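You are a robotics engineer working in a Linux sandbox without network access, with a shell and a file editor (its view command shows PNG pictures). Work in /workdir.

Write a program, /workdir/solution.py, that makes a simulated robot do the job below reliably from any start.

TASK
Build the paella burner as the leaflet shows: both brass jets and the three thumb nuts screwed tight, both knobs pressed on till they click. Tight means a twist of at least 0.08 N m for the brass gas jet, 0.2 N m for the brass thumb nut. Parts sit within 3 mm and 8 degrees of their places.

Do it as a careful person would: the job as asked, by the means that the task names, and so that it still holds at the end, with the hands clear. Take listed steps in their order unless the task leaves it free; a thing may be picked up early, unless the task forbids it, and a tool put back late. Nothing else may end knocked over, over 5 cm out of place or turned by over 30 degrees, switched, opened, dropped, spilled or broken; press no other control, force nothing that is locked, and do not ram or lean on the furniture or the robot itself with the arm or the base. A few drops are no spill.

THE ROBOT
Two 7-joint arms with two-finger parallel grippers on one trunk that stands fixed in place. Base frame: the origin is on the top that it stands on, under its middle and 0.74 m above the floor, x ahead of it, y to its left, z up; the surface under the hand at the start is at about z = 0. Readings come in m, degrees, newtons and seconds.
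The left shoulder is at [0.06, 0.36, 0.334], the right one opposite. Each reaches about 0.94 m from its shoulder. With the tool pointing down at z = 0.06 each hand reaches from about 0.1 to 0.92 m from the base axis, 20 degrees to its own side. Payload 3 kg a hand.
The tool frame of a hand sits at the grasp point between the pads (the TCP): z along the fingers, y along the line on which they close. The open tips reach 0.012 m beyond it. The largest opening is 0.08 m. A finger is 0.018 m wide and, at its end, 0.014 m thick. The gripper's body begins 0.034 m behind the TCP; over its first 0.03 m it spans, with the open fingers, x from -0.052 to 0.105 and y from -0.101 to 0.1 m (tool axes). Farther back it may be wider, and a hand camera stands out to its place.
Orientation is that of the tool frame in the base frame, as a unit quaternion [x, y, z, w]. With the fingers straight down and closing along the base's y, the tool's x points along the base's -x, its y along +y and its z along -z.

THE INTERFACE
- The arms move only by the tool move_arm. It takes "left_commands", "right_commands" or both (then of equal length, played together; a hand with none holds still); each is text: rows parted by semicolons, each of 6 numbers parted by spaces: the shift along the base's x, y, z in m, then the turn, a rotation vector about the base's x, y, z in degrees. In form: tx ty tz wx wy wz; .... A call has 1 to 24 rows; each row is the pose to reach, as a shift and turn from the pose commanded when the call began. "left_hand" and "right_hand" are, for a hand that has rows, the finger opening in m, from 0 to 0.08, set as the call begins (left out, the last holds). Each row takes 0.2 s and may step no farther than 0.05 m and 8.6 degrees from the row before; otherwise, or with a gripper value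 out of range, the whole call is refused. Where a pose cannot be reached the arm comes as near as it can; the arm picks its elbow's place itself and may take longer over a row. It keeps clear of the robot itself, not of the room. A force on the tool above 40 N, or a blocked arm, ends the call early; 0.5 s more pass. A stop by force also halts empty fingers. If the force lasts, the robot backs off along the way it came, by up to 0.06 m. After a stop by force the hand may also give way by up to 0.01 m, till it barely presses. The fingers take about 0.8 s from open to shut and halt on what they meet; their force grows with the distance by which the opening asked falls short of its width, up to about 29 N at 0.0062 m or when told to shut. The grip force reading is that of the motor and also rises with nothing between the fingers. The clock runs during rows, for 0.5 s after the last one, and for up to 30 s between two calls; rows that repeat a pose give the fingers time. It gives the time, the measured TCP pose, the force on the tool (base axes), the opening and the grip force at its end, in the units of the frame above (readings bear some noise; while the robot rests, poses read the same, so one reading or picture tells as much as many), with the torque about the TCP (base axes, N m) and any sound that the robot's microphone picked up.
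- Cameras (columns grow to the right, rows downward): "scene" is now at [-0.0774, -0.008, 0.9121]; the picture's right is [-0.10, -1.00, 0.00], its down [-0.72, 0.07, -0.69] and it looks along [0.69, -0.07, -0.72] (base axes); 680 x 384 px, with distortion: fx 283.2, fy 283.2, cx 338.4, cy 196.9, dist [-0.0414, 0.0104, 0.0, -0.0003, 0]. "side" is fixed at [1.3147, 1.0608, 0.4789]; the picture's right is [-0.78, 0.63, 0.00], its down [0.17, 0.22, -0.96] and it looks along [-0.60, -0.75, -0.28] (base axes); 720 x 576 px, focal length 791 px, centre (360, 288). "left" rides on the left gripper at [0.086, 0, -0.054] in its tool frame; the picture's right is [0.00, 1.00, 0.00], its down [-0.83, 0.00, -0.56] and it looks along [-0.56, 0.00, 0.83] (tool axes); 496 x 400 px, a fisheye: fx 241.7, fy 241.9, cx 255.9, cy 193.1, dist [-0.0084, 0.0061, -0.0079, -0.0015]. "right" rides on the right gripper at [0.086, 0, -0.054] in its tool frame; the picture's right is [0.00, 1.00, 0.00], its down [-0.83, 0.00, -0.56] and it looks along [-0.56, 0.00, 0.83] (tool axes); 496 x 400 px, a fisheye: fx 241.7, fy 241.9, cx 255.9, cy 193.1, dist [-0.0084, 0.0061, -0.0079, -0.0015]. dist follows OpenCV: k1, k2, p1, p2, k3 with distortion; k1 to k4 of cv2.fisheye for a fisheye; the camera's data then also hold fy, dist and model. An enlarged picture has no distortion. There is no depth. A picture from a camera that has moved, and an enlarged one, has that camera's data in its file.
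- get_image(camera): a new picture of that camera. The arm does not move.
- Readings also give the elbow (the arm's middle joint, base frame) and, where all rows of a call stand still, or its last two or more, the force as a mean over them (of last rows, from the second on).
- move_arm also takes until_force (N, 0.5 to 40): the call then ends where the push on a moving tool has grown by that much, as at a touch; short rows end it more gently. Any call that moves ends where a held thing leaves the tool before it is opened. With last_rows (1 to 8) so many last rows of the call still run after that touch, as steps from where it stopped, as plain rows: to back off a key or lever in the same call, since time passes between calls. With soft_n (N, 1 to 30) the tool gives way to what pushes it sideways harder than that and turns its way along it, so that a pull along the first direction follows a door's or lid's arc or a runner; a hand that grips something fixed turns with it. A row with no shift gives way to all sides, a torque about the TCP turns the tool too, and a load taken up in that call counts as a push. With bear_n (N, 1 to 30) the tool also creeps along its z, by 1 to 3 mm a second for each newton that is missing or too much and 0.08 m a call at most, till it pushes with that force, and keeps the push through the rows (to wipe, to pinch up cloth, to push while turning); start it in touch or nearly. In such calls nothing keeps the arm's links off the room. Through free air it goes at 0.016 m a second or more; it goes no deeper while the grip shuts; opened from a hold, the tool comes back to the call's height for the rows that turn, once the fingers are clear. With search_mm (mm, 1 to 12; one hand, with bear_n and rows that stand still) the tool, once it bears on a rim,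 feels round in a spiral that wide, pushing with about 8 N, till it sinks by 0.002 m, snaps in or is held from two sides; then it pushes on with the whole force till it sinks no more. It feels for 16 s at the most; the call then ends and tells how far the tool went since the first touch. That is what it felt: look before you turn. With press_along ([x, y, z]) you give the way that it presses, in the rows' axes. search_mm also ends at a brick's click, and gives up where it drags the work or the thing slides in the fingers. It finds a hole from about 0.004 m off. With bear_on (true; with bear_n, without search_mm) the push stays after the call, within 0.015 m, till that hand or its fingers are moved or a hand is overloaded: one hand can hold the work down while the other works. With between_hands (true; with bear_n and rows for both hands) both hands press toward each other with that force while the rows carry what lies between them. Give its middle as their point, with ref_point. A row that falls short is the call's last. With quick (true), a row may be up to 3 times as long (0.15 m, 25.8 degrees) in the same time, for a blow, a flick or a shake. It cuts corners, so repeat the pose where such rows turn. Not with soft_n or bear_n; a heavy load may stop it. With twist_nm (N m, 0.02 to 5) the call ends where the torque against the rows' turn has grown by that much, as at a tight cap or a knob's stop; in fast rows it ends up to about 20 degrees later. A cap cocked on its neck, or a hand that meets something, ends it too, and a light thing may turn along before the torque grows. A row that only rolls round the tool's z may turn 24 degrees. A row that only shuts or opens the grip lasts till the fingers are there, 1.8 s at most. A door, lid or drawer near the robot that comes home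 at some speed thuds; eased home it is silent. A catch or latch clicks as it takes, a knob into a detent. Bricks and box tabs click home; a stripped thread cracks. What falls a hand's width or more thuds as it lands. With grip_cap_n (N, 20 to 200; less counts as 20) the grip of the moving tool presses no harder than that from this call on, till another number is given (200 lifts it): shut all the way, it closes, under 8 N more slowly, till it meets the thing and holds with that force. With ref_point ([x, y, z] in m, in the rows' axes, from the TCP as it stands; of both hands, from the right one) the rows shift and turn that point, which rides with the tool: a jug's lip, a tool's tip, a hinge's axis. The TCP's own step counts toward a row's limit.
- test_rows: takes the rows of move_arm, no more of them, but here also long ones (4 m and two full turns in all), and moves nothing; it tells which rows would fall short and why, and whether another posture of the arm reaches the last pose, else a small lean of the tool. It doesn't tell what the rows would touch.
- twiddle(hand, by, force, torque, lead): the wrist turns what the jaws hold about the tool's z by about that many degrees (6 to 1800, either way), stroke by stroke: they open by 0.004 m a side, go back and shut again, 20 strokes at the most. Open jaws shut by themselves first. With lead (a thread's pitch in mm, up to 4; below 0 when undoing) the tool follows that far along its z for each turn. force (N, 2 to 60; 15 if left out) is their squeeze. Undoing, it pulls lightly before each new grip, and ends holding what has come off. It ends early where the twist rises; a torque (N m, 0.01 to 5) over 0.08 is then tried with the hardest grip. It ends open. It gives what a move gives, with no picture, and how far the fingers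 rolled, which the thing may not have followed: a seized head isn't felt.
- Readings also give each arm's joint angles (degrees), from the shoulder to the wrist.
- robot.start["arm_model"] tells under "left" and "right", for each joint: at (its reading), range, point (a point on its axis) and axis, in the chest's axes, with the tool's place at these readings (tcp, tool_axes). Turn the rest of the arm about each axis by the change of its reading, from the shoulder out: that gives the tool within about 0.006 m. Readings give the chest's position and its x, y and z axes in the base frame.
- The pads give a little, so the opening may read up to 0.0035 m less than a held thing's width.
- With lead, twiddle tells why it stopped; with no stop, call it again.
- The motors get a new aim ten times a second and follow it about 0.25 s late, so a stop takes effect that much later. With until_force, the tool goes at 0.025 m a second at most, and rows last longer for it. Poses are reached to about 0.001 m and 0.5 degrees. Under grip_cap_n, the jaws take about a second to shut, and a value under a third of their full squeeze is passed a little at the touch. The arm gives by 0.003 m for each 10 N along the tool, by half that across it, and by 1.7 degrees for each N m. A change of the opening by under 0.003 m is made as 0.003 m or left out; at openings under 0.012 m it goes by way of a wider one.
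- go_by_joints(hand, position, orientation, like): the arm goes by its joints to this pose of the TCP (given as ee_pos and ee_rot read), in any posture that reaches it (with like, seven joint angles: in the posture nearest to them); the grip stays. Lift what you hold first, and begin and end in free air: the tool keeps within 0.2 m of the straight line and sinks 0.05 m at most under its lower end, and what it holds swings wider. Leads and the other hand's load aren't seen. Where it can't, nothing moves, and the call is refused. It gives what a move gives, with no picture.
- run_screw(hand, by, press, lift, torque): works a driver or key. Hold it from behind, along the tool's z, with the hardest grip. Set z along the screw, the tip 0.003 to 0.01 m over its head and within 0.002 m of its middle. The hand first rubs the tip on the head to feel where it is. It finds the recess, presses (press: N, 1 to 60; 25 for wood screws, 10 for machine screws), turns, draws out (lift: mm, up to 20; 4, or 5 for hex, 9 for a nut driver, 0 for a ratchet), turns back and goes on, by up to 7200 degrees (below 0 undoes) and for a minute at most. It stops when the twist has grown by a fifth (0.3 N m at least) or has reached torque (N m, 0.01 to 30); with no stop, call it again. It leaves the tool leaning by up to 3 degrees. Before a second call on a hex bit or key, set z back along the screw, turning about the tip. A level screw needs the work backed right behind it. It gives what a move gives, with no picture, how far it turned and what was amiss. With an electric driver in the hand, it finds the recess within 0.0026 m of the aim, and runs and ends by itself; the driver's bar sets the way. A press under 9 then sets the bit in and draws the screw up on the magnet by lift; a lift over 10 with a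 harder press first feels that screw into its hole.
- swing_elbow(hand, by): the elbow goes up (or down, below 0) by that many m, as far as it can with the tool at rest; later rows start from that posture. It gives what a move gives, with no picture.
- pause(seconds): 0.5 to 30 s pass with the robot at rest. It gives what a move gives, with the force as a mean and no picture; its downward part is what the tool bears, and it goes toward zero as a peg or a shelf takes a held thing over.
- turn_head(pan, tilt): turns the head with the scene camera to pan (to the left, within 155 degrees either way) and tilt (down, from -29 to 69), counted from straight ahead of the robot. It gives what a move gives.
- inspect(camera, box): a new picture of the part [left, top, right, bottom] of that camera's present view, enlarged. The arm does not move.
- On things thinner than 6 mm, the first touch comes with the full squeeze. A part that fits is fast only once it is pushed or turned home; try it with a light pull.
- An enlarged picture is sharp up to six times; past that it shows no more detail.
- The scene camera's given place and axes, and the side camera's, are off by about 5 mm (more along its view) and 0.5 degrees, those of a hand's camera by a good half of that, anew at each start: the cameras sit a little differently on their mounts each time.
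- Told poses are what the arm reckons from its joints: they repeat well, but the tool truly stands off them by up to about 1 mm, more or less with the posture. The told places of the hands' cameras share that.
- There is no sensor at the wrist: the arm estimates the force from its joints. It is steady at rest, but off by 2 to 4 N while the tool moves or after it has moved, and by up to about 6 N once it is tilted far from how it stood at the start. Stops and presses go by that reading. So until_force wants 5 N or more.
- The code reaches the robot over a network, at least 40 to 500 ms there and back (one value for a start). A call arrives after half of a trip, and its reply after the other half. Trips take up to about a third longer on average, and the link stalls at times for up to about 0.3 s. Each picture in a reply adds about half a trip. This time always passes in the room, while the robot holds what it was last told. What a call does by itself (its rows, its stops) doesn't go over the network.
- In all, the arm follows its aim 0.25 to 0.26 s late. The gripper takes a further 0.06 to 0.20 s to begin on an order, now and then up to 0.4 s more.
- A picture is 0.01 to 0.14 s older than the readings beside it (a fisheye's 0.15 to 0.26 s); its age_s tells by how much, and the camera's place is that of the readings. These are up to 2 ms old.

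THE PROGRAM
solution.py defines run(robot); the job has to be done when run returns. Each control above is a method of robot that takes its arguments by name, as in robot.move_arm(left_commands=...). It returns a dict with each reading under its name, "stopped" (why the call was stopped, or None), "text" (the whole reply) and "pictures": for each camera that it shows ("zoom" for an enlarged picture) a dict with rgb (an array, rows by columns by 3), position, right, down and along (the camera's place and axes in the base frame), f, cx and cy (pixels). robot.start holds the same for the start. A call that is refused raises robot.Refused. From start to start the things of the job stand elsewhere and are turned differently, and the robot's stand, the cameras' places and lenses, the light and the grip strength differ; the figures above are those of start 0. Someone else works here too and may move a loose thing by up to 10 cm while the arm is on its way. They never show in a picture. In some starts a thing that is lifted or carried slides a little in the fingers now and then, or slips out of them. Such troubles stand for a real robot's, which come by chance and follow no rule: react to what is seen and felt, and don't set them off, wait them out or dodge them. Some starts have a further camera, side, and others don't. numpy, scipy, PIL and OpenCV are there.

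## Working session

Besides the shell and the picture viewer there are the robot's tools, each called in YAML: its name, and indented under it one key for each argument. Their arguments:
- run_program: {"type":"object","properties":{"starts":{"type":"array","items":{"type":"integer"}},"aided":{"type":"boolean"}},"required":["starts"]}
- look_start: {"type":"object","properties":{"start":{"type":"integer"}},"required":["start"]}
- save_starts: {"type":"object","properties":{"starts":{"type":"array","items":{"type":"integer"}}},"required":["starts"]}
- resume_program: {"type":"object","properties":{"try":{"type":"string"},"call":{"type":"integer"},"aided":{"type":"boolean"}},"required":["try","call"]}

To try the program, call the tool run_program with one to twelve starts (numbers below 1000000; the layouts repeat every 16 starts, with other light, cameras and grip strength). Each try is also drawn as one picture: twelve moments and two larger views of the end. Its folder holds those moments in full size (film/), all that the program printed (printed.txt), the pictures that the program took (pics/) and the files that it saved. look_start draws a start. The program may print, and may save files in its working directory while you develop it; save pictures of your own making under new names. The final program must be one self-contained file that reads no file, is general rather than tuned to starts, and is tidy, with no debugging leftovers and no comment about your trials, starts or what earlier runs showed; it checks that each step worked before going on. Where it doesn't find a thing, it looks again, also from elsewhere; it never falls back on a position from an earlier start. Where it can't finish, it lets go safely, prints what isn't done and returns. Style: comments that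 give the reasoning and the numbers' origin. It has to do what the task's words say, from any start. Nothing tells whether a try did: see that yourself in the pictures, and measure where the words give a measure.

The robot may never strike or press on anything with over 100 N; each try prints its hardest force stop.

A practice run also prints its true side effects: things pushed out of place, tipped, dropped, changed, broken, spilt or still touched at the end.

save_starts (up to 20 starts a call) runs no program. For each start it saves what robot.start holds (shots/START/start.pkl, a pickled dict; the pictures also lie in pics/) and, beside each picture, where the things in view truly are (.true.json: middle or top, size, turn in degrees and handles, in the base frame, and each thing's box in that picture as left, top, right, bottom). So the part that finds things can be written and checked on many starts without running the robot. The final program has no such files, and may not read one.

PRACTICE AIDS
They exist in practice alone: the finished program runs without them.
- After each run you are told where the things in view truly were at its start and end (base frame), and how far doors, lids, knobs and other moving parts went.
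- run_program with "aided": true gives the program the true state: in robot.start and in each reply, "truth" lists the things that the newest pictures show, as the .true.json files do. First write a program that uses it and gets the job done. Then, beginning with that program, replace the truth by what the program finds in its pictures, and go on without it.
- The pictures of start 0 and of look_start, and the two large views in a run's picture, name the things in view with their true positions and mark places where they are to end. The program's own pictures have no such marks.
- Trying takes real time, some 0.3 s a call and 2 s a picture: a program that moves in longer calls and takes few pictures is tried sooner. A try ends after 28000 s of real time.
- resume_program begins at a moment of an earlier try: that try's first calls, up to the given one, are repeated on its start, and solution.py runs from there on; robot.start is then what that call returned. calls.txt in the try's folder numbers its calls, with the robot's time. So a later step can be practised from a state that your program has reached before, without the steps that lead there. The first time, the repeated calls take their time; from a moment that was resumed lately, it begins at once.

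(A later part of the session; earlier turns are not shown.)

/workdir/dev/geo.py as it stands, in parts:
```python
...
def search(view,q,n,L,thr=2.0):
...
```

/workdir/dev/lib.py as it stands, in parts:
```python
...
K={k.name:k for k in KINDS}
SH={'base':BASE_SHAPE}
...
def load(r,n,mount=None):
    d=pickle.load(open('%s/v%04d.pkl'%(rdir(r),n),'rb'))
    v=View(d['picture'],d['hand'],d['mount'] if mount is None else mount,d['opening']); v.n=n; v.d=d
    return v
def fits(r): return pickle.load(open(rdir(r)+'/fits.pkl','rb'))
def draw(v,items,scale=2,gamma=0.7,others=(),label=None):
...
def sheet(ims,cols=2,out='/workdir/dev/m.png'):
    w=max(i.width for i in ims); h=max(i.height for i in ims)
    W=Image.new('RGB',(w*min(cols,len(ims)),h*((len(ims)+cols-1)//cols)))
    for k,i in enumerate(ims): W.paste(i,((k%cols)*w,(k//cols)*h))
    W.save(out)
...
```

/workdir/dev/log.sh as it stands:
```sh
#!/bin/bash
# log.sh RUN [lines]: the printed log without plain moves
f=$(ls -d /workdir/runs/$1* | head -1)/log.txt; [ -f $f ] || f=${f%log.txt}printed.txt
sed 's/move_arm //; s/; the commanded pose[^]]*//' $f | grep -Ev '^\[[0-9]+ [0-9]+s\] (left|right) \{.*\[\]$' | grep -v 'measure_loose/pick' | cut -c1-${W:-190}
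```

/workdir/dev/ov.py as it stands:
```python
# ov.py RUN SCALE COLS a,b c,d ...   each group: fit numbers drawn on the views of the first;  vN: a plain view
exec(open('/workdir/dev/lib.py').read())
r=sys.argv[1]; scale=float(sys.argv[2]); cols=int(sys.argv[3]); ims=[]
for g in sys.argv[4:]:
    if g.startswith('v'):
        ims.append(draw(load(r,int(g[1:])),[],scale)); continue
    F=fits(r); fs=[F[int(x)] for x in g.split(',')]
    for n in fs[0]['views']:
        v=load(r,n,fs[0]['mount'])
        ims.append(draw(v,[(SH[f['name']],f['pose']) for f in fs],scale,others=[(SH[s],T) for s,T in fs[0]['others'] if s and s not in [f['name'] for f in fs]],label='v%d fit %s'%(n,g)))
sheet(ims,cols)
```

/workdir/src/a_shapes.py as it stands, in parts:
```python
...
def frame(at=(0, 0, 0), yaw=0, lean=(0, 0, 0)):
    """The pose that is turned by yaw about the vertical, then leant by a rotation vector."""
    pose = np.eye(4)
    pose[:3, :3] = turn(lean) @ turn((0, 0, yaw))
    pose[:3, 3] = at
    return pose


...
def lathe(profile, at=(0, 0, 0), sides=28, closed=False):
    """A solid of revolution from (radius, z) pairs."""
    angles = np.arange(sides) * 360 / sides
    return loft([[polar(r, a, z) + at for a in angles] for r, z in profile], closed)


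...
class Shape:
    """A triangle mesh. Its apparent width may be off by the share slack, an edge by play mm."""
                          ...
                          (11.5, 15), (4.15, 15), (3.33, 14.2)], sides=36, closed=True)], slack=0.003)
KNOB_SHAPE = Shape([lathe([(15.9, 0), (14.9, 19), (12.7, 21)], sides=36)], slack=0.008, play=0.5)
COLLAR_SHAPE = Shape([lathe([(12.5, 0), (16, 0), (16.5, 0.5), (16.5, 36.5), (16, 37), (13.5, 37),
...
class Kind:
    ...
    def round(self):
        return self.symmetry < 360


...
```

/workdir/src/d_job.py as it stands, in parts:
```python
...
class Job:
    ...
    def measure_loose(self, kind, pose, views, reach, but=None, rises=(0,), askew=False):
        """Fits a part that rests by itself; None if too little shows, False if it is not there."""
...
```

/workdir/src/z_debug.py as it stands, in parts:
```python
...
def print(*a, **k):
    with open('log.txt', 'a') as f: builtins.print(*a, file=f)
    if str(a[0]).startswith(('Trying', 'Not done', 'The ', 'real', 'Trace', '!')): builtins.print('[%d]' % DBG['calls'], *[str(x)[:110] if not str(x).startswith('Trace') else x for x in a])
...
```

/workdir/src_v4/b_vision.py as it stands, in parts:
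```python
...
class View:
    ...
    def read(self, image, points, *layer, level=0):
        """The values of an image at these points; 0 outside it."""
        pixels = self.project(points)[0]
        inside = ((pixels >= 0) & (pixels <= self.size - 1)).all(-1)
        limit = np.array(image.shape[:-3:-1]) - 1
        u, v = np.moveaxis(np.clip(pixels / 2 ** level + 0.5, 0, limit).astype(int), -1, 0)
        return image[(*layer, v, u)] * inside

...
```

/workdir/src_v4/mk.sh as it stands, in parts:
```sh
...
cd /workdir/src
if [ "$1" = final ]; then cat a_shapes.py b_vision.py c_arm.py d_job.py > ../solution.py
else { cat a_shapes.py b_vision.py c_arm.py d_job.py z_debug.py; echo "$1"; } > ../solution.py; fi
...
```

```bash
cd /workdir; grep -h "parked" runs/030_start*/log.txt | python3 -c "
import sys,re,numpy as np
d={'left':[],'right':[]}
for l in sys.stdin:
    m=re.search(r'parked (\w+) (\[.*\])',l); d[m[1]].append(eval(m[2]))
for k,v in d.items(): print(k,len(v)); print(np.percentile(v,[0,10,50,90,100],axis=0).round(0))
"; grep -h "picked" runs/030_start*/log.txt | grep -o "q \[.*\]" | python3 -c "
import sys,numpy as np
v=[eval(l[2:]) for l in sys.stdin]; print(np.percentile(v,[0,1,10,50,90,99,100],axis=0).round(0))"; for r in 2 4 5 6; do echo $r; grep  "parked\|sabotage " runs/031_start$r/log.txt | awk -F'[][]' '{split($4,a,","); if ($0 ~ /sabotage/ || a[3]>45 || a[3]<-45) print}' | head -20; done; python3 -c "
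import pickle; s=pickle.load(open('/workdir/shots/1/start.pkl','rb')); print([ (j['range']) for j in s['arm_model']['left']['joints']] if 'joints' in s['arm_model']['left'] else s['arm_model']['left'].keys()); print([ (j['range']) for j in s['arm_model']['right']['joints']])"
```

```text
left 68
[[-31.  -0. -53. 102.  -1.  71. -64.]
 [ -6.  -0. -25. 103.  -0.  72. -62.]
 [  4.   0. -10. 108.   0.  72. -52.]
 [ 18.   4.  -1. 108.   1.  73. -45.]
 [ 52.   5.  15. 109.   2.  73. -45.]]
right 49
[[-29.   2. -29.  94.  -1.  72. -74.]
 [-22.   2. -22.  94.  -0.  72. -71.]
 [-11.   7. -12. 100.   1.  74. -67.]
 [  4.  11.   2. 106.   3.  75. -57.]
 [ 10.  12.   8. 107.   6.  75. -56.]]
[[ -19.    5.  -56.   64.  -28.    4. -168.]
 [ -17.    6.  -43.   72.  -23.    5. -158.]
 [  -5.   14.  -24.  112.   -5.   11. -108.]
 [  13.   29.   -6.  130.    7.   24.  -32.]
 [  44.   38.    5.  154.   23.   32.   47.]
 [  64.   58.   22.  162.   39.   51.   93.]
 [  72.   61.   25.  162.   56.   55.  102.]]
2
! sabotage jet 1
[37 108s]   fit#142 measure_loose/pick/sabotage jet [37] (656.62 -375.08 4.36) yaw 0.35 lean (-0.11 0.14) q 0.83
[37 108s]   fit#144 measure_loose/pick/sabotage jet [18, 37] (656.92 -375.09 4.01) yaw 0.35 lean (-0.11 0.26) q 0.84
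! sabotage air collar 2
[299 564s]   fit#294 measure_loose/pick/sabotage air collar [299] (657.07 -194.64 3.83) yaw 0.35 lean (-0.10 0.14) q 0.94
[299 564s]   fit#296 measure_loose/pick/sabotage air collar [299] (657.07 -194.65 3.83) yaw 0.35 lean (-0.10 0.14) q 0.94
[499 998s] parked left [33.3, 6.9, -52.3, 102.9, 5.7, 73.1, -65.7]
[548 1126s] parked left [54.8, 16.5, -78.9, 102.7, 17.0, 74.9, -73.4]
! sabotage thumb nut 2
[575 1183s]   fit#704 measure_loose/pick/sabotage thumb nut [575] (427.78 426.78 3.84) yaw 0.11 lean (0.06 0.39) q 0.83
[575 1183s]   fit#706 measure_loose/pick/sabotage thumb nut [328, 575] (427.84 426.72 3.75) yaw 0.11 lean (0.07 0.35) q 0.83
[597 1239s] parked left [94.7, -50.0, -79.7, 95.3, -73.4, 98.5, 26.9]
[602 1258s] parked left [95.9, -54.0, -77.3, 95.0, -76.8, 101.9, 27.7]
[607 1278s] parked left [95.9, -54.6, -76.9, 95.3, -77.6, 102.1, 27.8]
4
! sabotage jet 1
[36 106s]   fit#145 measure_loose/pick/sabotage jet [36] (655.79 -474.74 4.22) yaw -0.45 lean (0.08 0.05) q 0.83
[36 106s]   fit#147 measure_loose/pick/sabotage jet [16, 36] (655.71 -474.75 4.30) yaw -0.45 lean (0.09 0.07) q 0.82
! sabotage air collar 2
[288 554s]   fit#321 measure_loose/pick/sabotage air collar [288] (656.17 -294.96 3.91) yaw -0.45 lean (-0.12 0.27) q 0.96
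[288 554s]   fit#323 measure_loose/pick/sabotage air collar [70, 288] (656.21 -294.93 3.87) yaw -0.45 lean (-0.11 0.25) q 0.88
5
! sabotage jet 1
[37 101s]   fit#144 measure_loose/pick/sabotage jet [37] (656.74 -475.05 3.85) yaw 2.86 lean (0.21 0.17) q 0.8
[37 101s]   fit#146 measure_loose/pick/sabotage jet [17, 37] (656.93 -475.03 3.63) yaw 2.86 lean (0.22 0.23) q 0.8
! sabotage air collar 1
[306 540s]   fit#298 measure_loose/pick/sabotage air collar [306] (656.92 -295.60 3.87) yaw 2.86 lean (-0.17 -0.01) q 0.95
[306 540s]   fit#300 measure_loose/pick/sabotage air collar [71, 306] (657.05 -295.51 3.76) yaw 2.86 lean (-0.11 -0.07) q 0.87
! sabotage thumb nut 2
[573 1107s]   fit#814 measure_loose/pick/sabotage thumb nut [573] (418.92 337.03 4.11) yaw 2.93 lean (-0.07 0.22) q 0.82
[573 1107s]   fit#816 measure_loose/pick/sabotage thumb nut [390, 573] (419.04 336.90 3.94) yaw 2.93 lean (-0.13 0.18) q 0.84
! sabotage knob 2
[920 1781s]   fit#966 measure_loose/pick/sabotage knob [920] (650.55 272.43 3.34) yaw 2.93 lean (-0.12 -0.47) q 0.89
[920 1781s]   fit#968 measure_loose/pick/sabotage knob [897, 920] (650.32 272.56 3.68) yaw 2.93 lean (-0.17 -0.55) q 0.87
[1088 2181s] parked left [-88.9, 27.1, 95.1, 106.6, -27.8, 77.5, -31.7]
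[1098 2207s] parked left [-91.0, 7.5, 87.8, 107.7, -8.1, 72.3, -45.5]
6
! sabotage jet 1
[37 106s]   fit#146 measure_loose/pick/sabotage jet [37] (656.50 -474.87 4.38) yaw 2.05 lean (0.29 0.16) q 0.82
[37 106s]   fit#148 measure_loose/pick/sabotage jet [17, 37] (656.58 -474.87 4.29) yaw 2.05 lean (0.28 0.18) q 0.81
! sabotage air collar 1
[291 539s]   fit#355 measure_loose/pick/sabotage air collar [291] (656.53 -295.09 3.76) yaw 2.05 lean (-0.24 0.23) q 0.96
[291 539s]   fit#357 measure_loose/pick/sabotage air collar [71, 291] (656.68 -294.97 3.63) yaw 2.05 lean (-0.17 0.16) q 0.9
! sabotage thumb nut 2
[631 1314s]   fit#1115 measure_loose/pick/sabotage thumb nut [631] (427.42 333.97 4.53) yaw 1.90 lean (0.37 0.39) q 0.85
[631 1314s]   fit#1117 measure_loose/pick/sabotage thumb nut [554, 631] (427.74 333.61 4.06) yaw 1.90 lean (0.24 0.25) q 0.77
dict_keys(['at', 'range', 'point', 'axis', 'slides', 'tcp', 'tool_axes'])Traceback (most recent call last):
  File "<string>", line 2, in <module>
    import pickle; s=pickle.load(open('/workdir/shots/1/start.pkl','rb')); print([ (j['range']) for j in s['arm_model']['left']['joints']] if 'joints' in s['arm_model']['left'] else s['arm_model']['left'].keys()); print([ (j['range']) for j in s['arm_model']['right']['joints']])
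                                                                                                                                                                                                                                                    ~~~~~~~~~~~~~~~~~~~~~~~^^^^^^^^^^
KeyError: 'joints'
```

```bash
cd /workdir; W=210 dev/log.sh 031_start4 | awk '/sabotage air/{f=1} f' | grep -v "detect.*\[\]\|^stroke\|^sector\|measure_base\|secure" | head -48
```

```text
! sabotage air collar 2
[284 544s] pick air collar right seat None merit 7.0 onward (657.08 -294.36 42.07) yaw 29.55 lean (-0.17 0.14) -> (657.08 -294.36 42.07) yaw 29.55 lean (-0.17 0.14)
[288 554s]   fit#320 (0 of 1) measure_loose air collar [288] (656.00 -295.01 4.00) yaw -0.45 lean (-0.13 0.44) q 0.86
[288 554s]   fit#322 (0 of 1) measure_loose air collar [70, 288] (656.10 -294.98 3.92) yaw -0.45 lean (-0.14 0.39) q 0.79
[292 562s] picked w 32.0 (-0.08 -0.04 -38.44) yaw -30.00 lean (-0.06 -0.06) q [20.9, 34.9, -14.3, 114.8, 15.1, 32.3, -33.3] grip 43.8
[298 576s]   fit#325 (1 of 20) measure_held air collar [298] (0.18 0.47 -38.49) yaw -30.00 lean (-0.05 -0.14) q 0.78
[300 579s]   fit#349 (5 of 20) measure_held air collar [298, 300] (0.23 0.29 -38.19) yaw -30.02 lean (-0.12 -0.08) q 0.77
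[306 596s] parked right [-9.2, 6.9, -12.1, 99.9, 1.7, 73.6, -66.5]
[309 607s] left {'until_force': 6} (600.10 249.00 38.00) yaw -0.46 lean (0.00 0.00) w 32.0 F [-1.4, -1.5, 0.2] T [0.39, -0.17, -0.02] ["stopped in row 12 (left hand): the force on the tool changed by as much as
[310 609s] laid (599.22 249.18 41.00) yaw -0.47 lean (0.00 0.00)
[314 617s] == checkpoint sabotaged
[318 625s]   detect air collar [316, 318] 12s ['(599.83 248.93 40.23) yaw -121.26 lean (87.48 -156.93) q 0.92 FALLEN']
[319 640s] parked left [5.3, 0.7, -12.4, 107.5, 0.0, 72.1, -52.3]
[321 643s] pick air collar right seat 0 merit 8.7  (657.35 -359.77 35.57) yaw -30.45 lean (-0.04 0.11) -> (541.72 -89.69 44.10) yaw 59.53 lean (0.03 0.03)
[324 649s]   fit#454 (0 of 1) measure_loose air collar [324] (656.50 -359.82 3.46) yaw -0.46 lean (0.03 0.19) q 0.8
[324 649s]   fit#456 (0 of 1) measure_loose air collar [321, 324] (656.53 -359.85 3.46) yaw -0.46 lean (-0.02 0.14) q 0.81
[328 657s] picked w 32.1 (-0.10 -0.09 -33.77) yaw 30.15 lean (-0.15 -0.10) q [8.2, 34.4, -7.9, 115.8, 8.9, 30.5, 24.6] grip 44.1
[328 657s] == checkpoint held
[333 667s]   fit#458 (0 of 1) measure_held air collar [332, 333] (-0.09 -0.06 -33.87) yaw 30.15 lean (-0.02 -0.11) q 0.98
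gap 0.06297151746976937 [ 0.41 -0.16]
check air collar gap -0.2 misfit 0.4 q 0.94
[339 678s] == checkpoint fetch air collar
[341 686s] parked right [-11.2, 6.5, -9.8, 100.3, 1.3, 73.1, -66.7]
[345 693s] pick air collar left seat None merit 7.0 onward (599.91 248.79 37.13) yaw -0.47 lean (-0.19 0.21) -> (599.91 248.79 37.13) yaw -0.47 lean (-0.19 0.21)
[348 700s]   fit#483 (1 of 5) measure_loose air collar [348] (599.83 249.03 40.51) yaw -151.96 lean (-42.85 174.66) q 0.65
[348 700s]   fit#488 (0 of 1) measure_loose air collar [345, 348] (599.74 249.03 40.61) yaw -160.89 lean (-29.13 177.47) q 0.7
[352 707s] picked w 28.8 (0.26 -0.01 2.44) yaw 102.83 lean (-112.16 -140.55) q [23.6, 29.2, -10.8, 125.9, 12.3, 25.6, 2.5] grip 3.6
[352 707s] == checkpoint held
[353 708s] left {} (599.50 248.50 57.50) yaw -0.46 lean (-0.12 -0.23) w 0.0 F [0.1, 0.4, -0.9] T [0.05, -0.12, -0.03] ['stopped in row 1 (left hand): the held thing left the tool]
Trying again: the left hand was stopped: stopped in row 1 (left hand): the held thing left the tool
[353 708s] == checkpoint RECOVER
[355 711s] == checkpoint fetch air collar
[359 720s]   detect air collar [357, 359] 11s ['(601.03 248.03 40.12) yaw -141.96 lean (57.96 -170.03) q 0.91 FALLEN']
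[363 741s] pick air collar left seat None merit 2.3 onward (601.16 247.97 37.31) yaw -0.40 lean (-0.08 0.27) -> (601.16 247.97 37.31) yaw -0.40 lean (-0.08 0.27)
[366 747s]   fit#599 (1 of 5) measure_loose air collar [366] (601.26 248.32 40.35) yaw -116.69 lean (-93.90 153.50) q 0.61
[366 747s]   fit#604 (0 of 1) measure_loose air collar [363, 366] (601.15 248.30 40.40) yaw -128.39 lean (-77.72 162.19) q 0.7
[370 755s] picked w 31.5 (0.03 -0.01 3.09) yaw 30.73 lean (-173.44 -47.58) q [20.2, 29.2, -7.7, 125.6, 8.9, 25.6, 5.2] grip 43.9
[370 755s] == checkpoint held
[375 767s]   fit#606 (0 of 1) measure_held air collar [375] (-0.12 0.49 3.89) yaw 158.98 lean (-32.89 -176.82) q 0.9
[377 770s]   fit#607 (0 of 1) measure_held air collar [375, 377] (-0.20 0.51 3.72) yaw 168.70 lean (-17.79 -178.95) q 0.91
[382 779s] == checkpoint held
[383 784s] parked left [-6.6, 0.6, -0.7, 107.7, 0.2, 71.7, -52.4]
[388 793s]   fit#608 (0 of 1) measure_held air collar [387, 388] (0.24 0.02 -37.49) yaw -0.35 lean (0.09 -0.02) q 0.97
gap -0.09981259919786822 [ 0.31 -0.08]
check air collar gap -0.0 misfit 0.5 q 0.95
[394 805s] == checkpoint fetch small ring
[397 812s] pick small ring right seat 0 merit 5.7  (537.19 -404.92 30.21) yaw 59.70 lean (-0.02 -0.14) -> (541.35 -89.64 61.40) yaw 59.45 lean (0.01 0.01)
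[400 819s]   fit#616 (0 of 1) measure_loose small ring~ [400] (502.82 -384.47 3.88) yaw -30.43 lean (0.05 -0.02) q 0.82
```

```bash
cd /workdir; W=210 dev/log.sh 031_start4 | awk '/fetch small ring/{f=1} f' | grep -v "detect.*\[\]\|^stroke\|^sector\|measure_base\|secure" | sed -n 2,12p; ls runs/031_start4/v04[01]*; python3 -c "
import pickle; s=pickle.load(open('/workdir/shots/1/start.pkl','rb')); print(s['arm_model']['left']['range'],s['arm_model']['right']['range'])"; W=170 dev/log.sh 031_start5 | awk '/sabotage knob/{f=1} f' | grep -v "detect.*\[\]\|^stroke\|^sector\|measure_base\|secure\|parked" | head -40
```

```text
[397 812s] pick small ring right seat 0 merit 5.7  (537.19 -404.92 30.21) yaw 59.70 lean (-0.02 -0.14) -> (541.35 -89.64 61.40) yaw 59.45 lean (0.01 0.01)
[400 819s]   fit#616 (0 of 1) measure_loose small ring~ [400] (502.82 -384.47 3.88) yaw -30.43 lean (0.05 -0.02) q 0.82
[400 819s]   fit#618 (0 of 1) measure_loose small ring~ [397, 400] (502.78 -384.55 3.92) yaw -30.40 lean (-0.01 -0.05) q 0.84
[404 828s] picked w 29.3 (0.03 39.99 -26.95) yaw -89.89 lean (-0.02 -0.00) q [15.5, 24.0, -17.4, 139.3, 21.9, 18.8, -80.9] grip 44.6
[404 828s] == checkpoint held
[405 829s] right {} (536.60 -404.80 145.50) yaw 59.59 lean (-0.10 -0.06) w 0.0 F [-0.2, -0.4, 0.4] T [0.04, 0.04, -0.17] ['stopped in row 4 (right hand): the held thing left the tool]
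Trying again: the right hand was stopped: stopped in row 4 (right hand): the held thing left the tool
[405 829s] == checkpoint RECOVER
[406 830s] == checkpoint fetch small ring
[410 837s]   detect small ring [408, 410] 6s ['(526.50 -395.01 4.05) yaw -34.84 lean (0.03 -0.05) q 0.91']
Trying again: no hand can get a small ring to its place.
runs/031_start4/v0400.pkl
runs/031_start4/v0408.pkl
runs/031_start4/v0410.pkl
runs/031_start4/v0412.pkl
runs/031_start4/v0414.pkl
runs/031_start4/v0416.pkl
runs/031_start4/v0418.pkl
[[-164.0, 164.0], [-99.0, 99.0], [-164.0, 164.0], [6.0, 174.0], [-164.0, 164.0], [-33.0, 179.0], [-209.0, 119.0]] [[-164.0, 164.0], [-99.0, 99.0], [-164.0, 164.0], [6.0, 174.0], [-164.0, 164.0], [-33.0, 179.0], [-209.0, 119.0]]
! sabotage knob 2
[915 1770s] pick knob left seat None merit 7.0 onward (653.71 273.02 23.06) yaw -27.07 lean (-0.01 -0.03) -> (653.71 273.02 23.06) yaw -27.07 lean (-0.01 -0.03)
[920 1781s]   fit#965 (0 of 1) measure_loose knob [920] (650.78 272.29 3.16) yaw 2.93 lean (-0.14 -0.38) q 0.82
[920 1781s]   fit#967 (0 of 1) measure_loose knob [897, 920] (650.42 272.49 3.63) yaw 2.93 lean (-0.17 -0.44) q 0.81
[924 1788s] picked w 29.4 (-0.19 -0.15 -21.92) yaw 30.11 lean (-0.40 0.02) q [30.0, 37.7, -20.6, 115.2, 24.5, 30.5, -35.0] grip 29.9
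[930 1801s]   fit#969 (0 of 1) measure_held knob [930] (-0.56 -0.53 -21.12) yaw 30.12 lean (-1.75 1.73) q 0.81
[932 1804s]   fit#970 (0 of 1) measure_held knob [930, 932] (-0.50 -0.20 -21.96) yaw 30.12 lean (-2.20 2.11) q 0.83
[942 1836s] left {'until_force': 6} (457.40 185.30 16.30) yaw 167.95 lean (0.08 -0.35) w 37.5 F [-0.4, 0.5, 1.1] T [-0.06, 0.1, 0.21] ["stopped in row 15 (left hand): the
[943 1837s] laid (456.99 185.82 25.00) yaw 48.04 lean (0.00 0.00)
[947 1844s] == checkpoint sabotaged
[953 1859s] right {'right_hand': 0.08} (450.10 -76.10 219.30) yaw 36.25 lean (0.36 -0.36) w 80.1 F [-1.1, -1.5, -2.0] T [0.06, -0.12, 0.11] ['heard: thud, thud, thud']
[982 1905s] pick knob left seat None merit 7.0 onward (654.87 336.22 16.41) yaw 2.88 lean (1.58 3.48) -> (654.87 336.22 16.41) yaw 2.88 lean (1.58 3.48)
[985 1914s]   fit#1009 (0 of 5) measure_loose knob [985] (653.41 336.17 23.19) yaw 92.94 lean (-117.45 -129.92) q 0.63
[985 1914s]   fit#1015 (0 of 1) measure_loose knob [982, 985] (653.14 335.98 23.36) yaw 73.88 lean (-137.21 -108.51) q 0.59
[989 1921s] picked w 30.9 (-0.59 0.02 3.17) yaw 8.67 lean (179.19 13.07) q [10.7, 36.9, -7.6, 113.4, 0.3, 33.5, 7.3] grip 29.4
[989 1921s] == checkpoint held
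[994 1932s]   fit#1019 (2 of 20) measure_held knob [994] (0.77 0.37 -1.13) yaw -75.53 lean (-139.17 108.36) q 0.53
Trying again: the knob is not seen in the hand.
[994 1932s] == checkpoint RECOVER
[999 1945s]   fit#1037 find_base/recover/build base [999] (515.78 -76.44 0.02) yaw 2.77 lean (0.02 0.08) q 0.81
[999 1945s] == checkpoint held
[1004 1961s]   fit#1048 (10 of 20) measure_held knob [1004] (0.68 0.42 -1.17) yaw -84.06 lean (-129.89 118.09) q 0.54
Trying again: the knob is not seen in the hand.
[1004 1961s] == checkpoint RECOVER
[1009 1974s]   fit#1058 find_base/recover/build base [1009] (515.62 -76.58 0.11) yaw 2.90 lean (0.01 0.04) q 0.79
[1009 1974s] == checkpoint held
[1014 1989s]   fit#1061 (2 of 20) measure_held knob [1014] (0.55 0.30 -2.09) yaw -69.71 lean (-144.22 101.02) q 0.53
Trying again: the knob is not seen in the hand.
[1014 1989s] == checkpoint RECOVER
[1019 2002s]   fit#1079 find_base/recover/build base [1019] (515.71 -76.30 0.25) yaw 2.81 lean (-0.05 0.05) q 0.81
[1019 2002s] == checkpoint held
[1023 2018s] left {'until_force': 6} (458.10 185.50 20.60) yaw 2.98 lean (0.57 0.13) w 30.3 F [-2.3, 1.5, 0.5] T [-0.14, -0.24, 0.07] ["stopped in row 14 (left hand): the
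[1024 2019s] == checkpoint fetch knob
[1030 2031s] pick knob left seat None merit 7.0 onward (457.96 186.13 15.63) yaw -37.12 lean (3.02 -3.32) -> (457.96 186.13 15.63) yaw -37.12 lean (3.02 -3.32)
[1033 2040s]   fit#1086 (0 of 5) measure_loose knob [1033] (457.38 186.95 20.82) yaw 137.09 lean (59.31 161.57) q 0.67
[1033 2040s]   fit#1092 (0 of 1) measure_loose knob [1030, 1033] (456.97 187.15 21.09) yaw 139.70 lean (55.36 162.18) q 0.65
[1037 2046s] picked w 30.9 (-0.20 -0.01 2.00) yaw 19.52 lean (-155.88 -89.36) q [8.9, 22.7, 4.6, 146.8, -60.1, 2.3, 35.5] grip 29.8
[1037 2046s] == checkpoint held
[1042 2059s]   fit#1106 (12 of 20) measure_held knob [1042] (1.10 -0.33 1.09) yaw 101.91 lean (-55.90 -163.69) q 0.48
Trying again: the knob is not seen in the hand.
```

```bash
cd /workdir; grep -n "knob" runs/031_start5/log.txt | grep -v "\[\]$" | cut -c1-220 | head -24; ls runs/031_start5/v09[4-9]*| tr '\n' ' '
```

```text
22:[33 79s]   detect knob [33] 0s ['(649.48 279.37 3.50) yaw 2.93 lean (-0.01 -0.04) q 0.85', '(647.85 341.36 3.88) yaw 2.93 lean (0.00 -0.04) q 0.83']
131:[349 638s]   fit#450 measure_loose/survey/find_parts/fetch knob [349] (650.13 277.12 4.08) yaw 2.93 lean (0.03 0.00) q 0.32
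133:[349 638s]   detect knob [349] 0s ['(650.55 272.34 3.74) yaw 2.93 lean (0.01 -0.09) q 0.82']
139:[359 657s]   fit#510 measure_loose/survey/find_parts/fetch knob [359] (646.81 341.65 3.90) yaw 2.93 lean (-0.01 -0.01) q 0.44
145:[367 672s]   fit#538 measure_loose/survey/find_parts/fetch knob [365, 367] (647.67 341.22 3.85) yaw 2.93 lean (-0.01 -0.01) q 0.3
147:[367 672s]   detect knob [365, 367] 4s ['(655.31 336.59 19.08) yaw 172.95 lean (-6.32 -175.79) q 0.73 FALLEN']
421:[915 1770s] == checkpoint fetch knob
422:! sabotage knob 2
423:[915 1770s] pick knob left seat None merit 7.0 onward (653.71 273.02 23.06) yaw -27.07 lean (-0.01 -0.03) -> (653.71 273.02 23.06) yaw -27.07 lean (-0.01 -0.03)
424:[920 1781s]   fit#965 (0 of 1) measure_loose knob [920] (650.78 272.29 3.16) yaw 2.93 lean (-0.14 -0.38) q 0.82
425:[920 1781s]   fit#966 measure_loose/pick/sabotage knob [920] (650.55 272.43 3.34) yaw 2.93 lean (-0.12 -0.47) q 0.89
426:[920 1781s]   fit#967 (0 of 1) measure_loose knob [897, 920] (650.42 272.49 3.63) yaw 2.93 lean (-0.17 -0.44) q 0.81
427:[920 1781s]   fit#968 measure_loose/pick/sabotage knob [897, 920] (650.32 272.56 3.68) yaw 2.93 lean (-0.17 -0.55) q 0.87
429:[930 1801s]   fit#969 (0 of 1) measure_held knob [930] (-0.56 -0.53 -21.12) yaw 30.12 lean (-1.75 1.73) q 0.81
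430:[932 1804s]   fit#970 (0 of 1) measure_held knob [930, 932] (-0.50 -0.20 -21.96) yaw 30.12 lean (-2.20 2.11) q 0.83
452:[982 1905s] pick knob left seat None merit 7.0 onward (654.87 336.22 16.41) yaw 2.88 lean (1.58 3.48) -> (654.87 336.22 16.41) yaw 2.88 lean (1.58 3.48)
453:[985 1914s]   fit#1009 (0 of 5) measure_loose knob [985] (653.41 336.17 23.19) yaw 92.94 lean (-117.45 -129.92) q 0.63
454:[985 1914s]   fit#1014 measure_loose/pick/fetch knob [985] (653.01 335.90 23.58) yaw 75.22 lean (-135.60 -109.84) q 0.72
455:[985 1914s]   fit#1015 (0 of 1) measure_loose knob [982, 985] (653.14 335.98 23.36) yaw 73.88 lean (-137.21 -108.51) q 0.59
456:[985 1914s]   fit#1016 measure_loose/pick/fetch knob [982, 985] (652.99 335.88 23.48) yaw 66.98 lean (-143.26 -99.87) q 0.67
459:[994 1932s]   fit#1019 (2 of 20) measure_held knob [994] (0.77 0.37 -1.13) yaw -75.53 lean (-139.17 108.36) q 0.53
460:Trying again: the knob is not seen in the hand.
466:[1004 1961s]   fit#1048 (10 of 20) measure_held knob [1004] (0.68 0.42 -1.17) yaw -84.06 lean (-129.89 118.09) q 0.54
467:Trying again: the knob is not seen in the hand.
runs/031_start5/v0946.pkl runs/031_start5/v0949.pkl runs/031_start5/v0951.pkl runs/031_start5/v0954.pkl runs/031_start5/v0956.pkl runs/031_start5/v0959.pkl runs/031_start5/v0961.pkl runs/031_start5/v0964.pkl runs/031_start5/v0966.pkl runs/031_start5/v0969.pkl runs/031_start5/v0971.pkl runs/031_start5/v0974.pkl runs/031_start5/v0976.pkl runs/031_start5/v0979.pkl runs/031_start5/v0982.pkl runs/031_start5/v0985.pkl runs/031_start5/v0994.pkl runs/031_start5/v0999.pkl 
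```

```bash
cd /workdir; python3 dev/ov.py 031_start4 1.0 2 v408 v410; cp dev/m.png dev/m1.png; python3 dev/ov.py 031_start5 0.8 4 v930 v932 v985 v994; python3 -c "
from PIL import Image
a=Image.open('/workdir/dev/m1.png'); b=Image.open('/workdir/dev/m.png'); W=Image.new('RGB',(max(a.width,b.width),a.height+b.height)); W.paste(a,(0,0)); W.paste(b,(0,a.height)); W.save('/workdir/dev/m.png')"
```

```text
(no output)
```

View /workdir/dev/m.png

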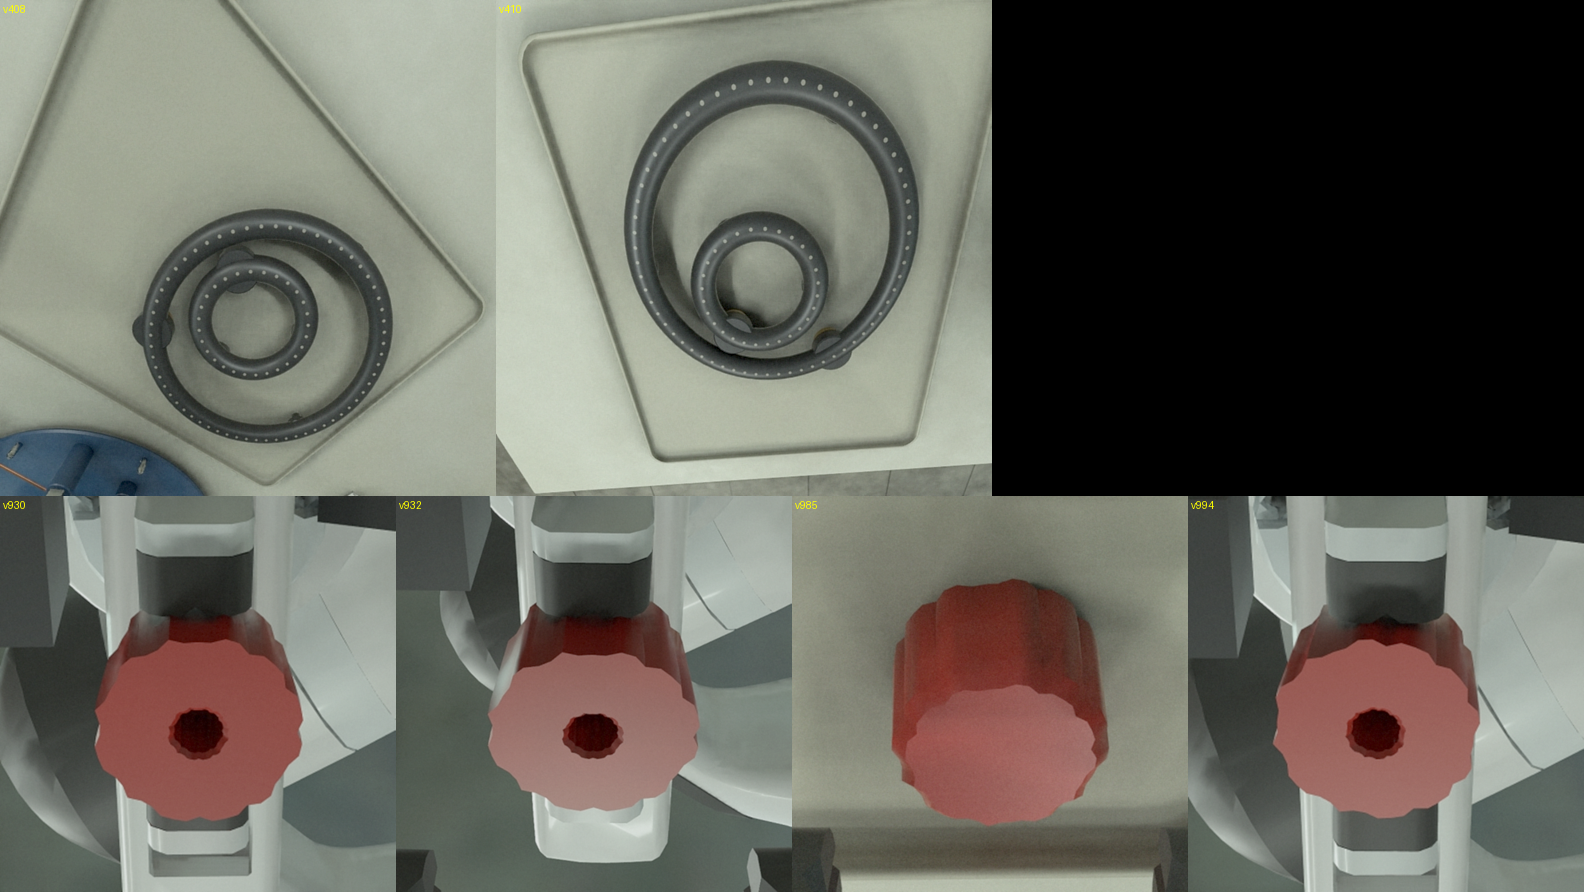

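```bash
cd /workdir; W=200 dev/log.sh 031_start6 | awk '/^\[53[0-9] /{f=1} /sabotage thumb/{f=0} f' | grep -v "detect.*\[\]\|^stroke\|^sector\|measure_base\|secure\|parked\|checkpoint\|fit#" | head -30; for r in 5 6; do W=170 dev/log.sh 031_start$r | awk '/sabotage air/{f=1} /fetch small/{f=0} f' | grep  "laid\|detect air\|fit#.*loose air\|pick air" ; done
```

```text
[531 1068s] pick pan rest left seat 1 merit 5.0  (624.94 245.40 18.76) yaw -178.02 lean (0.09 0.09) -> (570.50 30.75 80.66) yaw -118.04 lean (0.02 -0.01)
Trying again: the pan rest is no longer where it was seen.
[540 1087s]   detect pan rest [538, 540] 32s ['(651.07 230.92 3.89) yaw -175.88 lean (0.62 0.52) q 0.90']
[542 1120s] pick pan rest left seat None merit 2.7  (521.97 305.42 42.66) yaw -87.86 lean (0.00 -0.01) -> (596.25 268.81 42.50) yaw -178.04 lean (0.00 0.00)
[547 1133s] left {'until_force': 10} (522.80 305.30 51.90) yaw -87.73 lean (-0.39 -0.74) w 37.4 F [-0.8, 0.7, 4.4] T [0.0, -0.1, -0.11] ["stopped in row 7 (left hand): the force on the tool changed by
Trying again: the left hand was stopped: stopped in row 7 (left hand): the force on the tool changed by as much as was asked
[554 1149s] pick pan rest left seat None merit 2.7  (519.42 305.30 42.87) yaw 2.76 lean (-0.03 -0.01) -> (596.22 271.41 42.50) yaw -87.89 lean (0.00 0.00)
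[561 1164s] picked w 11.5 (-51.29 0.21 -38.11) yaw -0.12 lean (0.15 0.18) q [23.0, 19.3, -13.6, 143.6, 14.5, 17.9, -1.1] grip 45.4
[565 1177s] left {'until_force': 6} (596.00 272.40 44.40) yaw -88.06 lean (-0.17 0.32) w 11.5 F [-1.7, 0.5, 2.7] T [-0.1, -0.22, -0.25] ["stopped in row 12 (left hand): the force on the tool changed b
[569 1183s] pick pan rest left seat 1 merit 8.5  (594.47 323.31 18.09) yaw -88.33 lean (0.03 0.13) -> (569.96 31.18 80.50) yaw -117.89 lean (0.00 0.00)
[577 1200s] picked w 23.4 (0.19 0.03 -14.31) yaw -0.32 lean (0.13 0.24) q [13.7, 30.2, -8.0, 128.0, 10.1, 22.5, -90.7] grip 45.0
gap -0.10914895657543866 [ 0.46 -0.04]
check pan rest gap 0.6 misfit 1.5 q 0.85
[591 1225s] pick pan rest left seat None merit 2.7  (599.87 226.58 41.28) yaw -175.52 lean (0.23 0.10) -> (572.31 243.68 42.50) yaw -178.04 lean (0.00 0.00)
[599 1244s] picked w 11.5 (-51.94 -0.38 -37.80) yaw 0.31 lean (-0.16 0.34) q [8.8, 28.7, 4.6, 124.8, -4.4, 27.3, -159.2] grip 45.2
[603 1255s] left {'until_force': 6} (573.10 243.60 42.40) yaw -178.51 lean (-0.12 0.46) w 11.5 F [0.5, -0.9, 2.5] T [0.03, 0.03, -0.01] ["stopped in row 13 (left hand): the force on the tool changed b
[608 1264s] pick pan rest left seat 2 merit 6.1  (623.99 244.95 19.39) yaw -178.75 lean (0.02 -0.07) -> (390.35 -80.70 80.65) yaw 1.96 lean (0.06 0.01)
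[615 1282s] picked w 23.4 (-0.11 0.04 -14.84) yaw 0.26 lean (0.17 0.07) q [4.4, 34.5, 6.5, 119.4, -8.2, 27.0, -161.7] grip 44.7
gap -0.11968248914662638 [-0.01 -0.23]
check pan rest gap -0.0 misfit 0.8 q 0.86
[302 531s] pick air collar right seat None merit 7.0 onward (657.55 -294.73 41.66) yaw 32.86 lean (-0.16 0.03) -> (657.55 -294.73 41.66) yaw 32.86 lean (-0.16 0.03)
[306 540s]   fit#297 (0 of 1) measure_loose air collar [306] (656.68 -295.65 3.99) yaw 2.86 lean (-0.14 0.23) q 0.83
[306 540s]   fit#299 (0 of 1) measure_loose air collar [71, 306] (656.89 -295.58 3.84) yaw 2.86 lean (-0.15 0.08) q 0.78
[327 588s] laid (634.29 -475.87 20.50) yaw -132.07 lean (-66.81 60.30)
[335 602s]   detect air collar [333, 335] 11s []
[338 618s]   detect air collar [338] 0s []
[340 621s]   detect air collar [340] 0s []
[342 624s]   detect air collar [342] 0s []
[344 628s]   detect air collar [344] 0s []
[347 634s]   detect air collar [347] 0s []
[349 638s]   detect air collar [349] 0s []
[352 644s]   detect air collar [352] 0s []
[354 648s]   detect air collar [354] 0s []
[357 654s]   detect air collar [357] 0s []
[359 657s]   detect air collar [359] 0s []
[362 663s]   detect air collar [362] 0s []
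[367 672s]   detect air collar [365, 367] 11s ['(606.11 293.68 20.66) yaw -166.58 lean (-21.25 88.76) q 0.77 FALLEN']
[367 672s] pick air collar right seat 0 merit 8.7  (658.03 -360.23 35.50) yaw -27.14 lean (-0.06 0.05) -> (550.92 -94.68 43.91) yaw 62.93 lean (-0.00 -0.04)
[371 698s]   fit#674 (1 of 5) measure_loose air collar [371] (657.05 -359.91 3.59) yaw 2.86 lean (0.04 -0.02) q 0.79
[371 698s]   fit#679 (0 of 1) measure_loose air collar [362, 371] (657.14 -359.97 3.51) yaw 2.86 lean (0.01 -0.04) q 0.79
[392 738s] pick air collar left seat None merit 1.5 onward (612.10 295.56 26.00) yaw 13.17 lean (-0.30 1.05) -> (612.10 295.56 26.00) yaw 13.17 lean (-0.30 1.05)
[395 744s]   fit#705 (0 of 5) measure_loose air collar [395] (606.20 294.46 20.74) yaw -166.63 lean (-21.13 88.59) q 0.58
[395 744s]   fit#711 (0 of 1) measure_loose air collar [392, 395] (606.09 294.34 20.90) yaw -166.44 lean (-21.45 88.66) q 0.61
[287 530s] pick air collar right seat None merit 7.0 onward (657.10 -294.30 41.74) yaw 32.05 lean (-0.19 0.14) -> (657.10 -294.30 41.74) yaw 32.05 lean (-0.19 0.14)
[291 539s]   fit#354 (0 of 1) measure_loose air collar [291] (656.42 -295.13 3.83) yaw 2.05 lean (-0.25 0.35) q 0.86
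[291 539s]   fit#356 (0 of 1) measure_loose air collar [71, 291] (656.50 -295.07 3.74) yaw 2.05 lean (-0.23 0.33) q 0.82
[312 588s] laid (633.48 -475.65 20.50) yaw -132.87 lean (-65.96 61.23)
[320 603s]   detect air collar [318, 320] 10s []
[323 619s]   detect air collar [323] 0s []
[325 622s]   detect air collar [325] 0s []
[327 625s]   detect air collar [327] 0s []
[329 629s]   detect air collar [329] 0s []
[332 637s]   detect air collar [332] 0s []
[334 640s]   detect air collar [334] 0s []
[337 648s]   detect air collar [337] 0s []
[339 652s]   detect air collar [339] 0s []
[342 659s]   detect air collar [342] 0s []
[344 662s]   detect air collar [344] 0s []
[347 668s]   detect air collar [347] 0s []
[352 678s]   detect air collar [350, 352] 11s ['(643.61 334.97 20.24) yaw -40.57 lean (-58.83 -68.65) q 0.84 FALLEN']
[352 678s] pick air collar right seat 0 merit 8.7  (657.78 -359.56 36.25) yaw -27.95 lean (-0.06 0.04) -> (548.56 -95.86 44.01) yaw 62.13 lean (0.01 -0.00)
[356 699s]   fit#674 (0 of 1) measure_loose air collar [356] (657.06 -359.65 3.61) yaw 2.05 lean (0.06 0.10) q 0.8
[356 699s]   fit#676 (0 of 1) measure_loose air collar [347, 356] (657.10 -359.69 3.59) yaw 2.05 lean (0.02 0.07) q 0.8
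[411 818s] pick air collar left seat None merit 6.9 onward (639.13 338.62 24.92) yaw -40.77 lean (13.99 16.26) -> (639.13 338.62 24.92) yaw -40.77 lean (13.99 16.26)
[414 826s]   fit#742 (0 of 1) measure_loose air collar [414] (644.07 334.56 19.84) yaw -40.95 lean (-58.91 -67.84) q 0.82
[414 826s]   fit#744 (0 of 1) measure_loose air collar [411, 414] (644.06 334.56 19.84) yaw -40.96 lean (-58.93 -67.85) q 0.8
```

```bash
cd /workdir/src; python3 - <<'EOF'
p='a_shapes.py'; s=open(p).read()
s=s.replace("KNOB_SHAPE = Shape([lathe([(15.9, 0), (14.9, 19), (12.7, 21)], sides=36)], slack=0.008, play=0.5)",
"""KNOB_SHAPE = Shape([lathe([(3.6, 12), (3.6, 0.9), (4.5, 0), (15.9, 0), (14.9, 19), (12.7, 21)],
                          sides=36)], slack=0.008, play=0.5)""")
open(p,'w').write(s)
EOF
cat > /workdir/dev/x6.py <<'EOF'
# close views at pick: quality of the fit as believed, and with the ends swapped
exec(open('/workdir/dev/lib.py').read())
import collections
res=collections.defaultdict(list)
for r in sorted(glob.glob('/workdir/runs/03[01]_start*')):
    F=fits(r)
    for i,f in enumerate(F):
        if f['name'] in ('air collar','thumb nut','knob') and f['who'].startswith('measure_loose/pick') and len(f['views'])==1 and f['reaches'][-1]==0.7:
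            kind=K[f['name']]; v=load(r,f['views'][0],f['mount']); others=[(SH[s],T) for s,T in f['others'] if s]
            job=Job.__new__(Job); job.bodies=lambda but=None: others
            flip=frame(2*kind.shape.middle*(0,0,1),0,(180,0,0))
            q=[job.measure_loose(kind,f['pose']@e,[v],3,None,rises=(0,2,-2,4,-4)) for e in (np.eye(4),flip)]
            q=[p.quality if p else 0 for p in q]
            st='up' if f['pose'][2,2]>0.7 else 'down' if f['pose'][2,2]<-0.7 else 'side'
            res[f['name'],st].append(q)
            if st!='up' or q[0]-q[1]<0.08: print(r[-10:],f['name'],f['views'],st,np.round(q,2))
for k,v in res.items():
    v=np.array(v); print(k,len(v),np.percentile(v[:,0],[0,50,100]),np.percentile(v[:,1],[0,50,100]),np.percentile(v[:,0]-v[:,1],[0,10,50]))
EOF
python3 /workdir/dev/x6.py
```

```text
031_start2 air collar [360] down [0.68 0.93]
031_start4 air collar [348] down [0.78 0.98]
031_start4 air collar [366] down [0.73 0.98]
031_start5 air collar [395] side [0.74 0.87]
031_start5 thumb nut [765] down [0.84 0.71]
031_start5 knob [985] down [0.6  0.86]
031_start5 knob [1033] down [0.67 0.9 ]
031_start5 knob [1080] down [0.62 0.89]
031_start6 air collar [414] side [0.89 0.83]
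('air collar', 'up') 33 [0.87 0.94 0.99] [0.59 0.76 0.81] [0.17 0.17 0.18]
('thumb nut', 'up') 42 [0.8  0.83 0.87] [0.53 0.55 0.59] [0.23 0.24 0.28]
('knob', 'up') 30 [0.74 0.82 0.89] [0.   0.48 0.62] [0.24 0.28 0.31]
('air collar', 'down') 3 [0.68 0.73 0.78] [0.93 0.98 0.98] [-0.25 -0.25 -0.25]
('air collar', 'side') 2 [0.74 0.82 0.89] [0.83 0.85 0.87] [-0.13 -0.11 -0.04]
('thumb nut', 'down') 1 [0.84 0.84 0.84] [0.71 0.71 0.71] [0.13 0.13 0.13]
('knob', 'down') 3 [0.6  0.62 0.67] [0.86 0.89 0.91] [-0.27 -0.27 -0.27]
```

```bash
cd /workdir; for r in 2 4 5 6; do grep "secure air collar" runs/031_start$r/log.txt | tail -1 | cut -c1-80; done; cat > dev/x7.py <<'EOF'
exec(open('/workdir/dev/lib.py').read())
import re
ims=[draw(load('031_start%d'%r,n),[],0.6,label='%d v%d'%(r,n)) for r,n in ((2,360),(4,348),(5,395),(6,414),(5,765))]
for r in (2,4,5,6):
    l=[x for x in open('/workdir/runs/031_start%d/log.txt'%r) if 'secure air collar' in x][-1]; n=int(re.search(r', (\d+)\]',l)[1])
    ims.append(draw(load('031_start%d'%r,n),[],0.6,label='%d v%d'%(r,n)))
sheet(ims,5)
EOF
python3 dev/x7.py
```

```text
[389 772s]   fit#445 (0 of 4) secure air collar [388, 389] (609.41 71.45 8.90) y
[394 805s]   fit#611 (0 of 1) secure air collar [393, 394] (583.95 -26.27 9.89) 
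[422 796s]   fit#718 (0 of 1) secure air collar [421, 422] (589.69 -28.45 9.95) 
[443 885s]   fit#751 (0 of 1) secure air collar [442, 443] (587.74 -30.26 9.95) 
```

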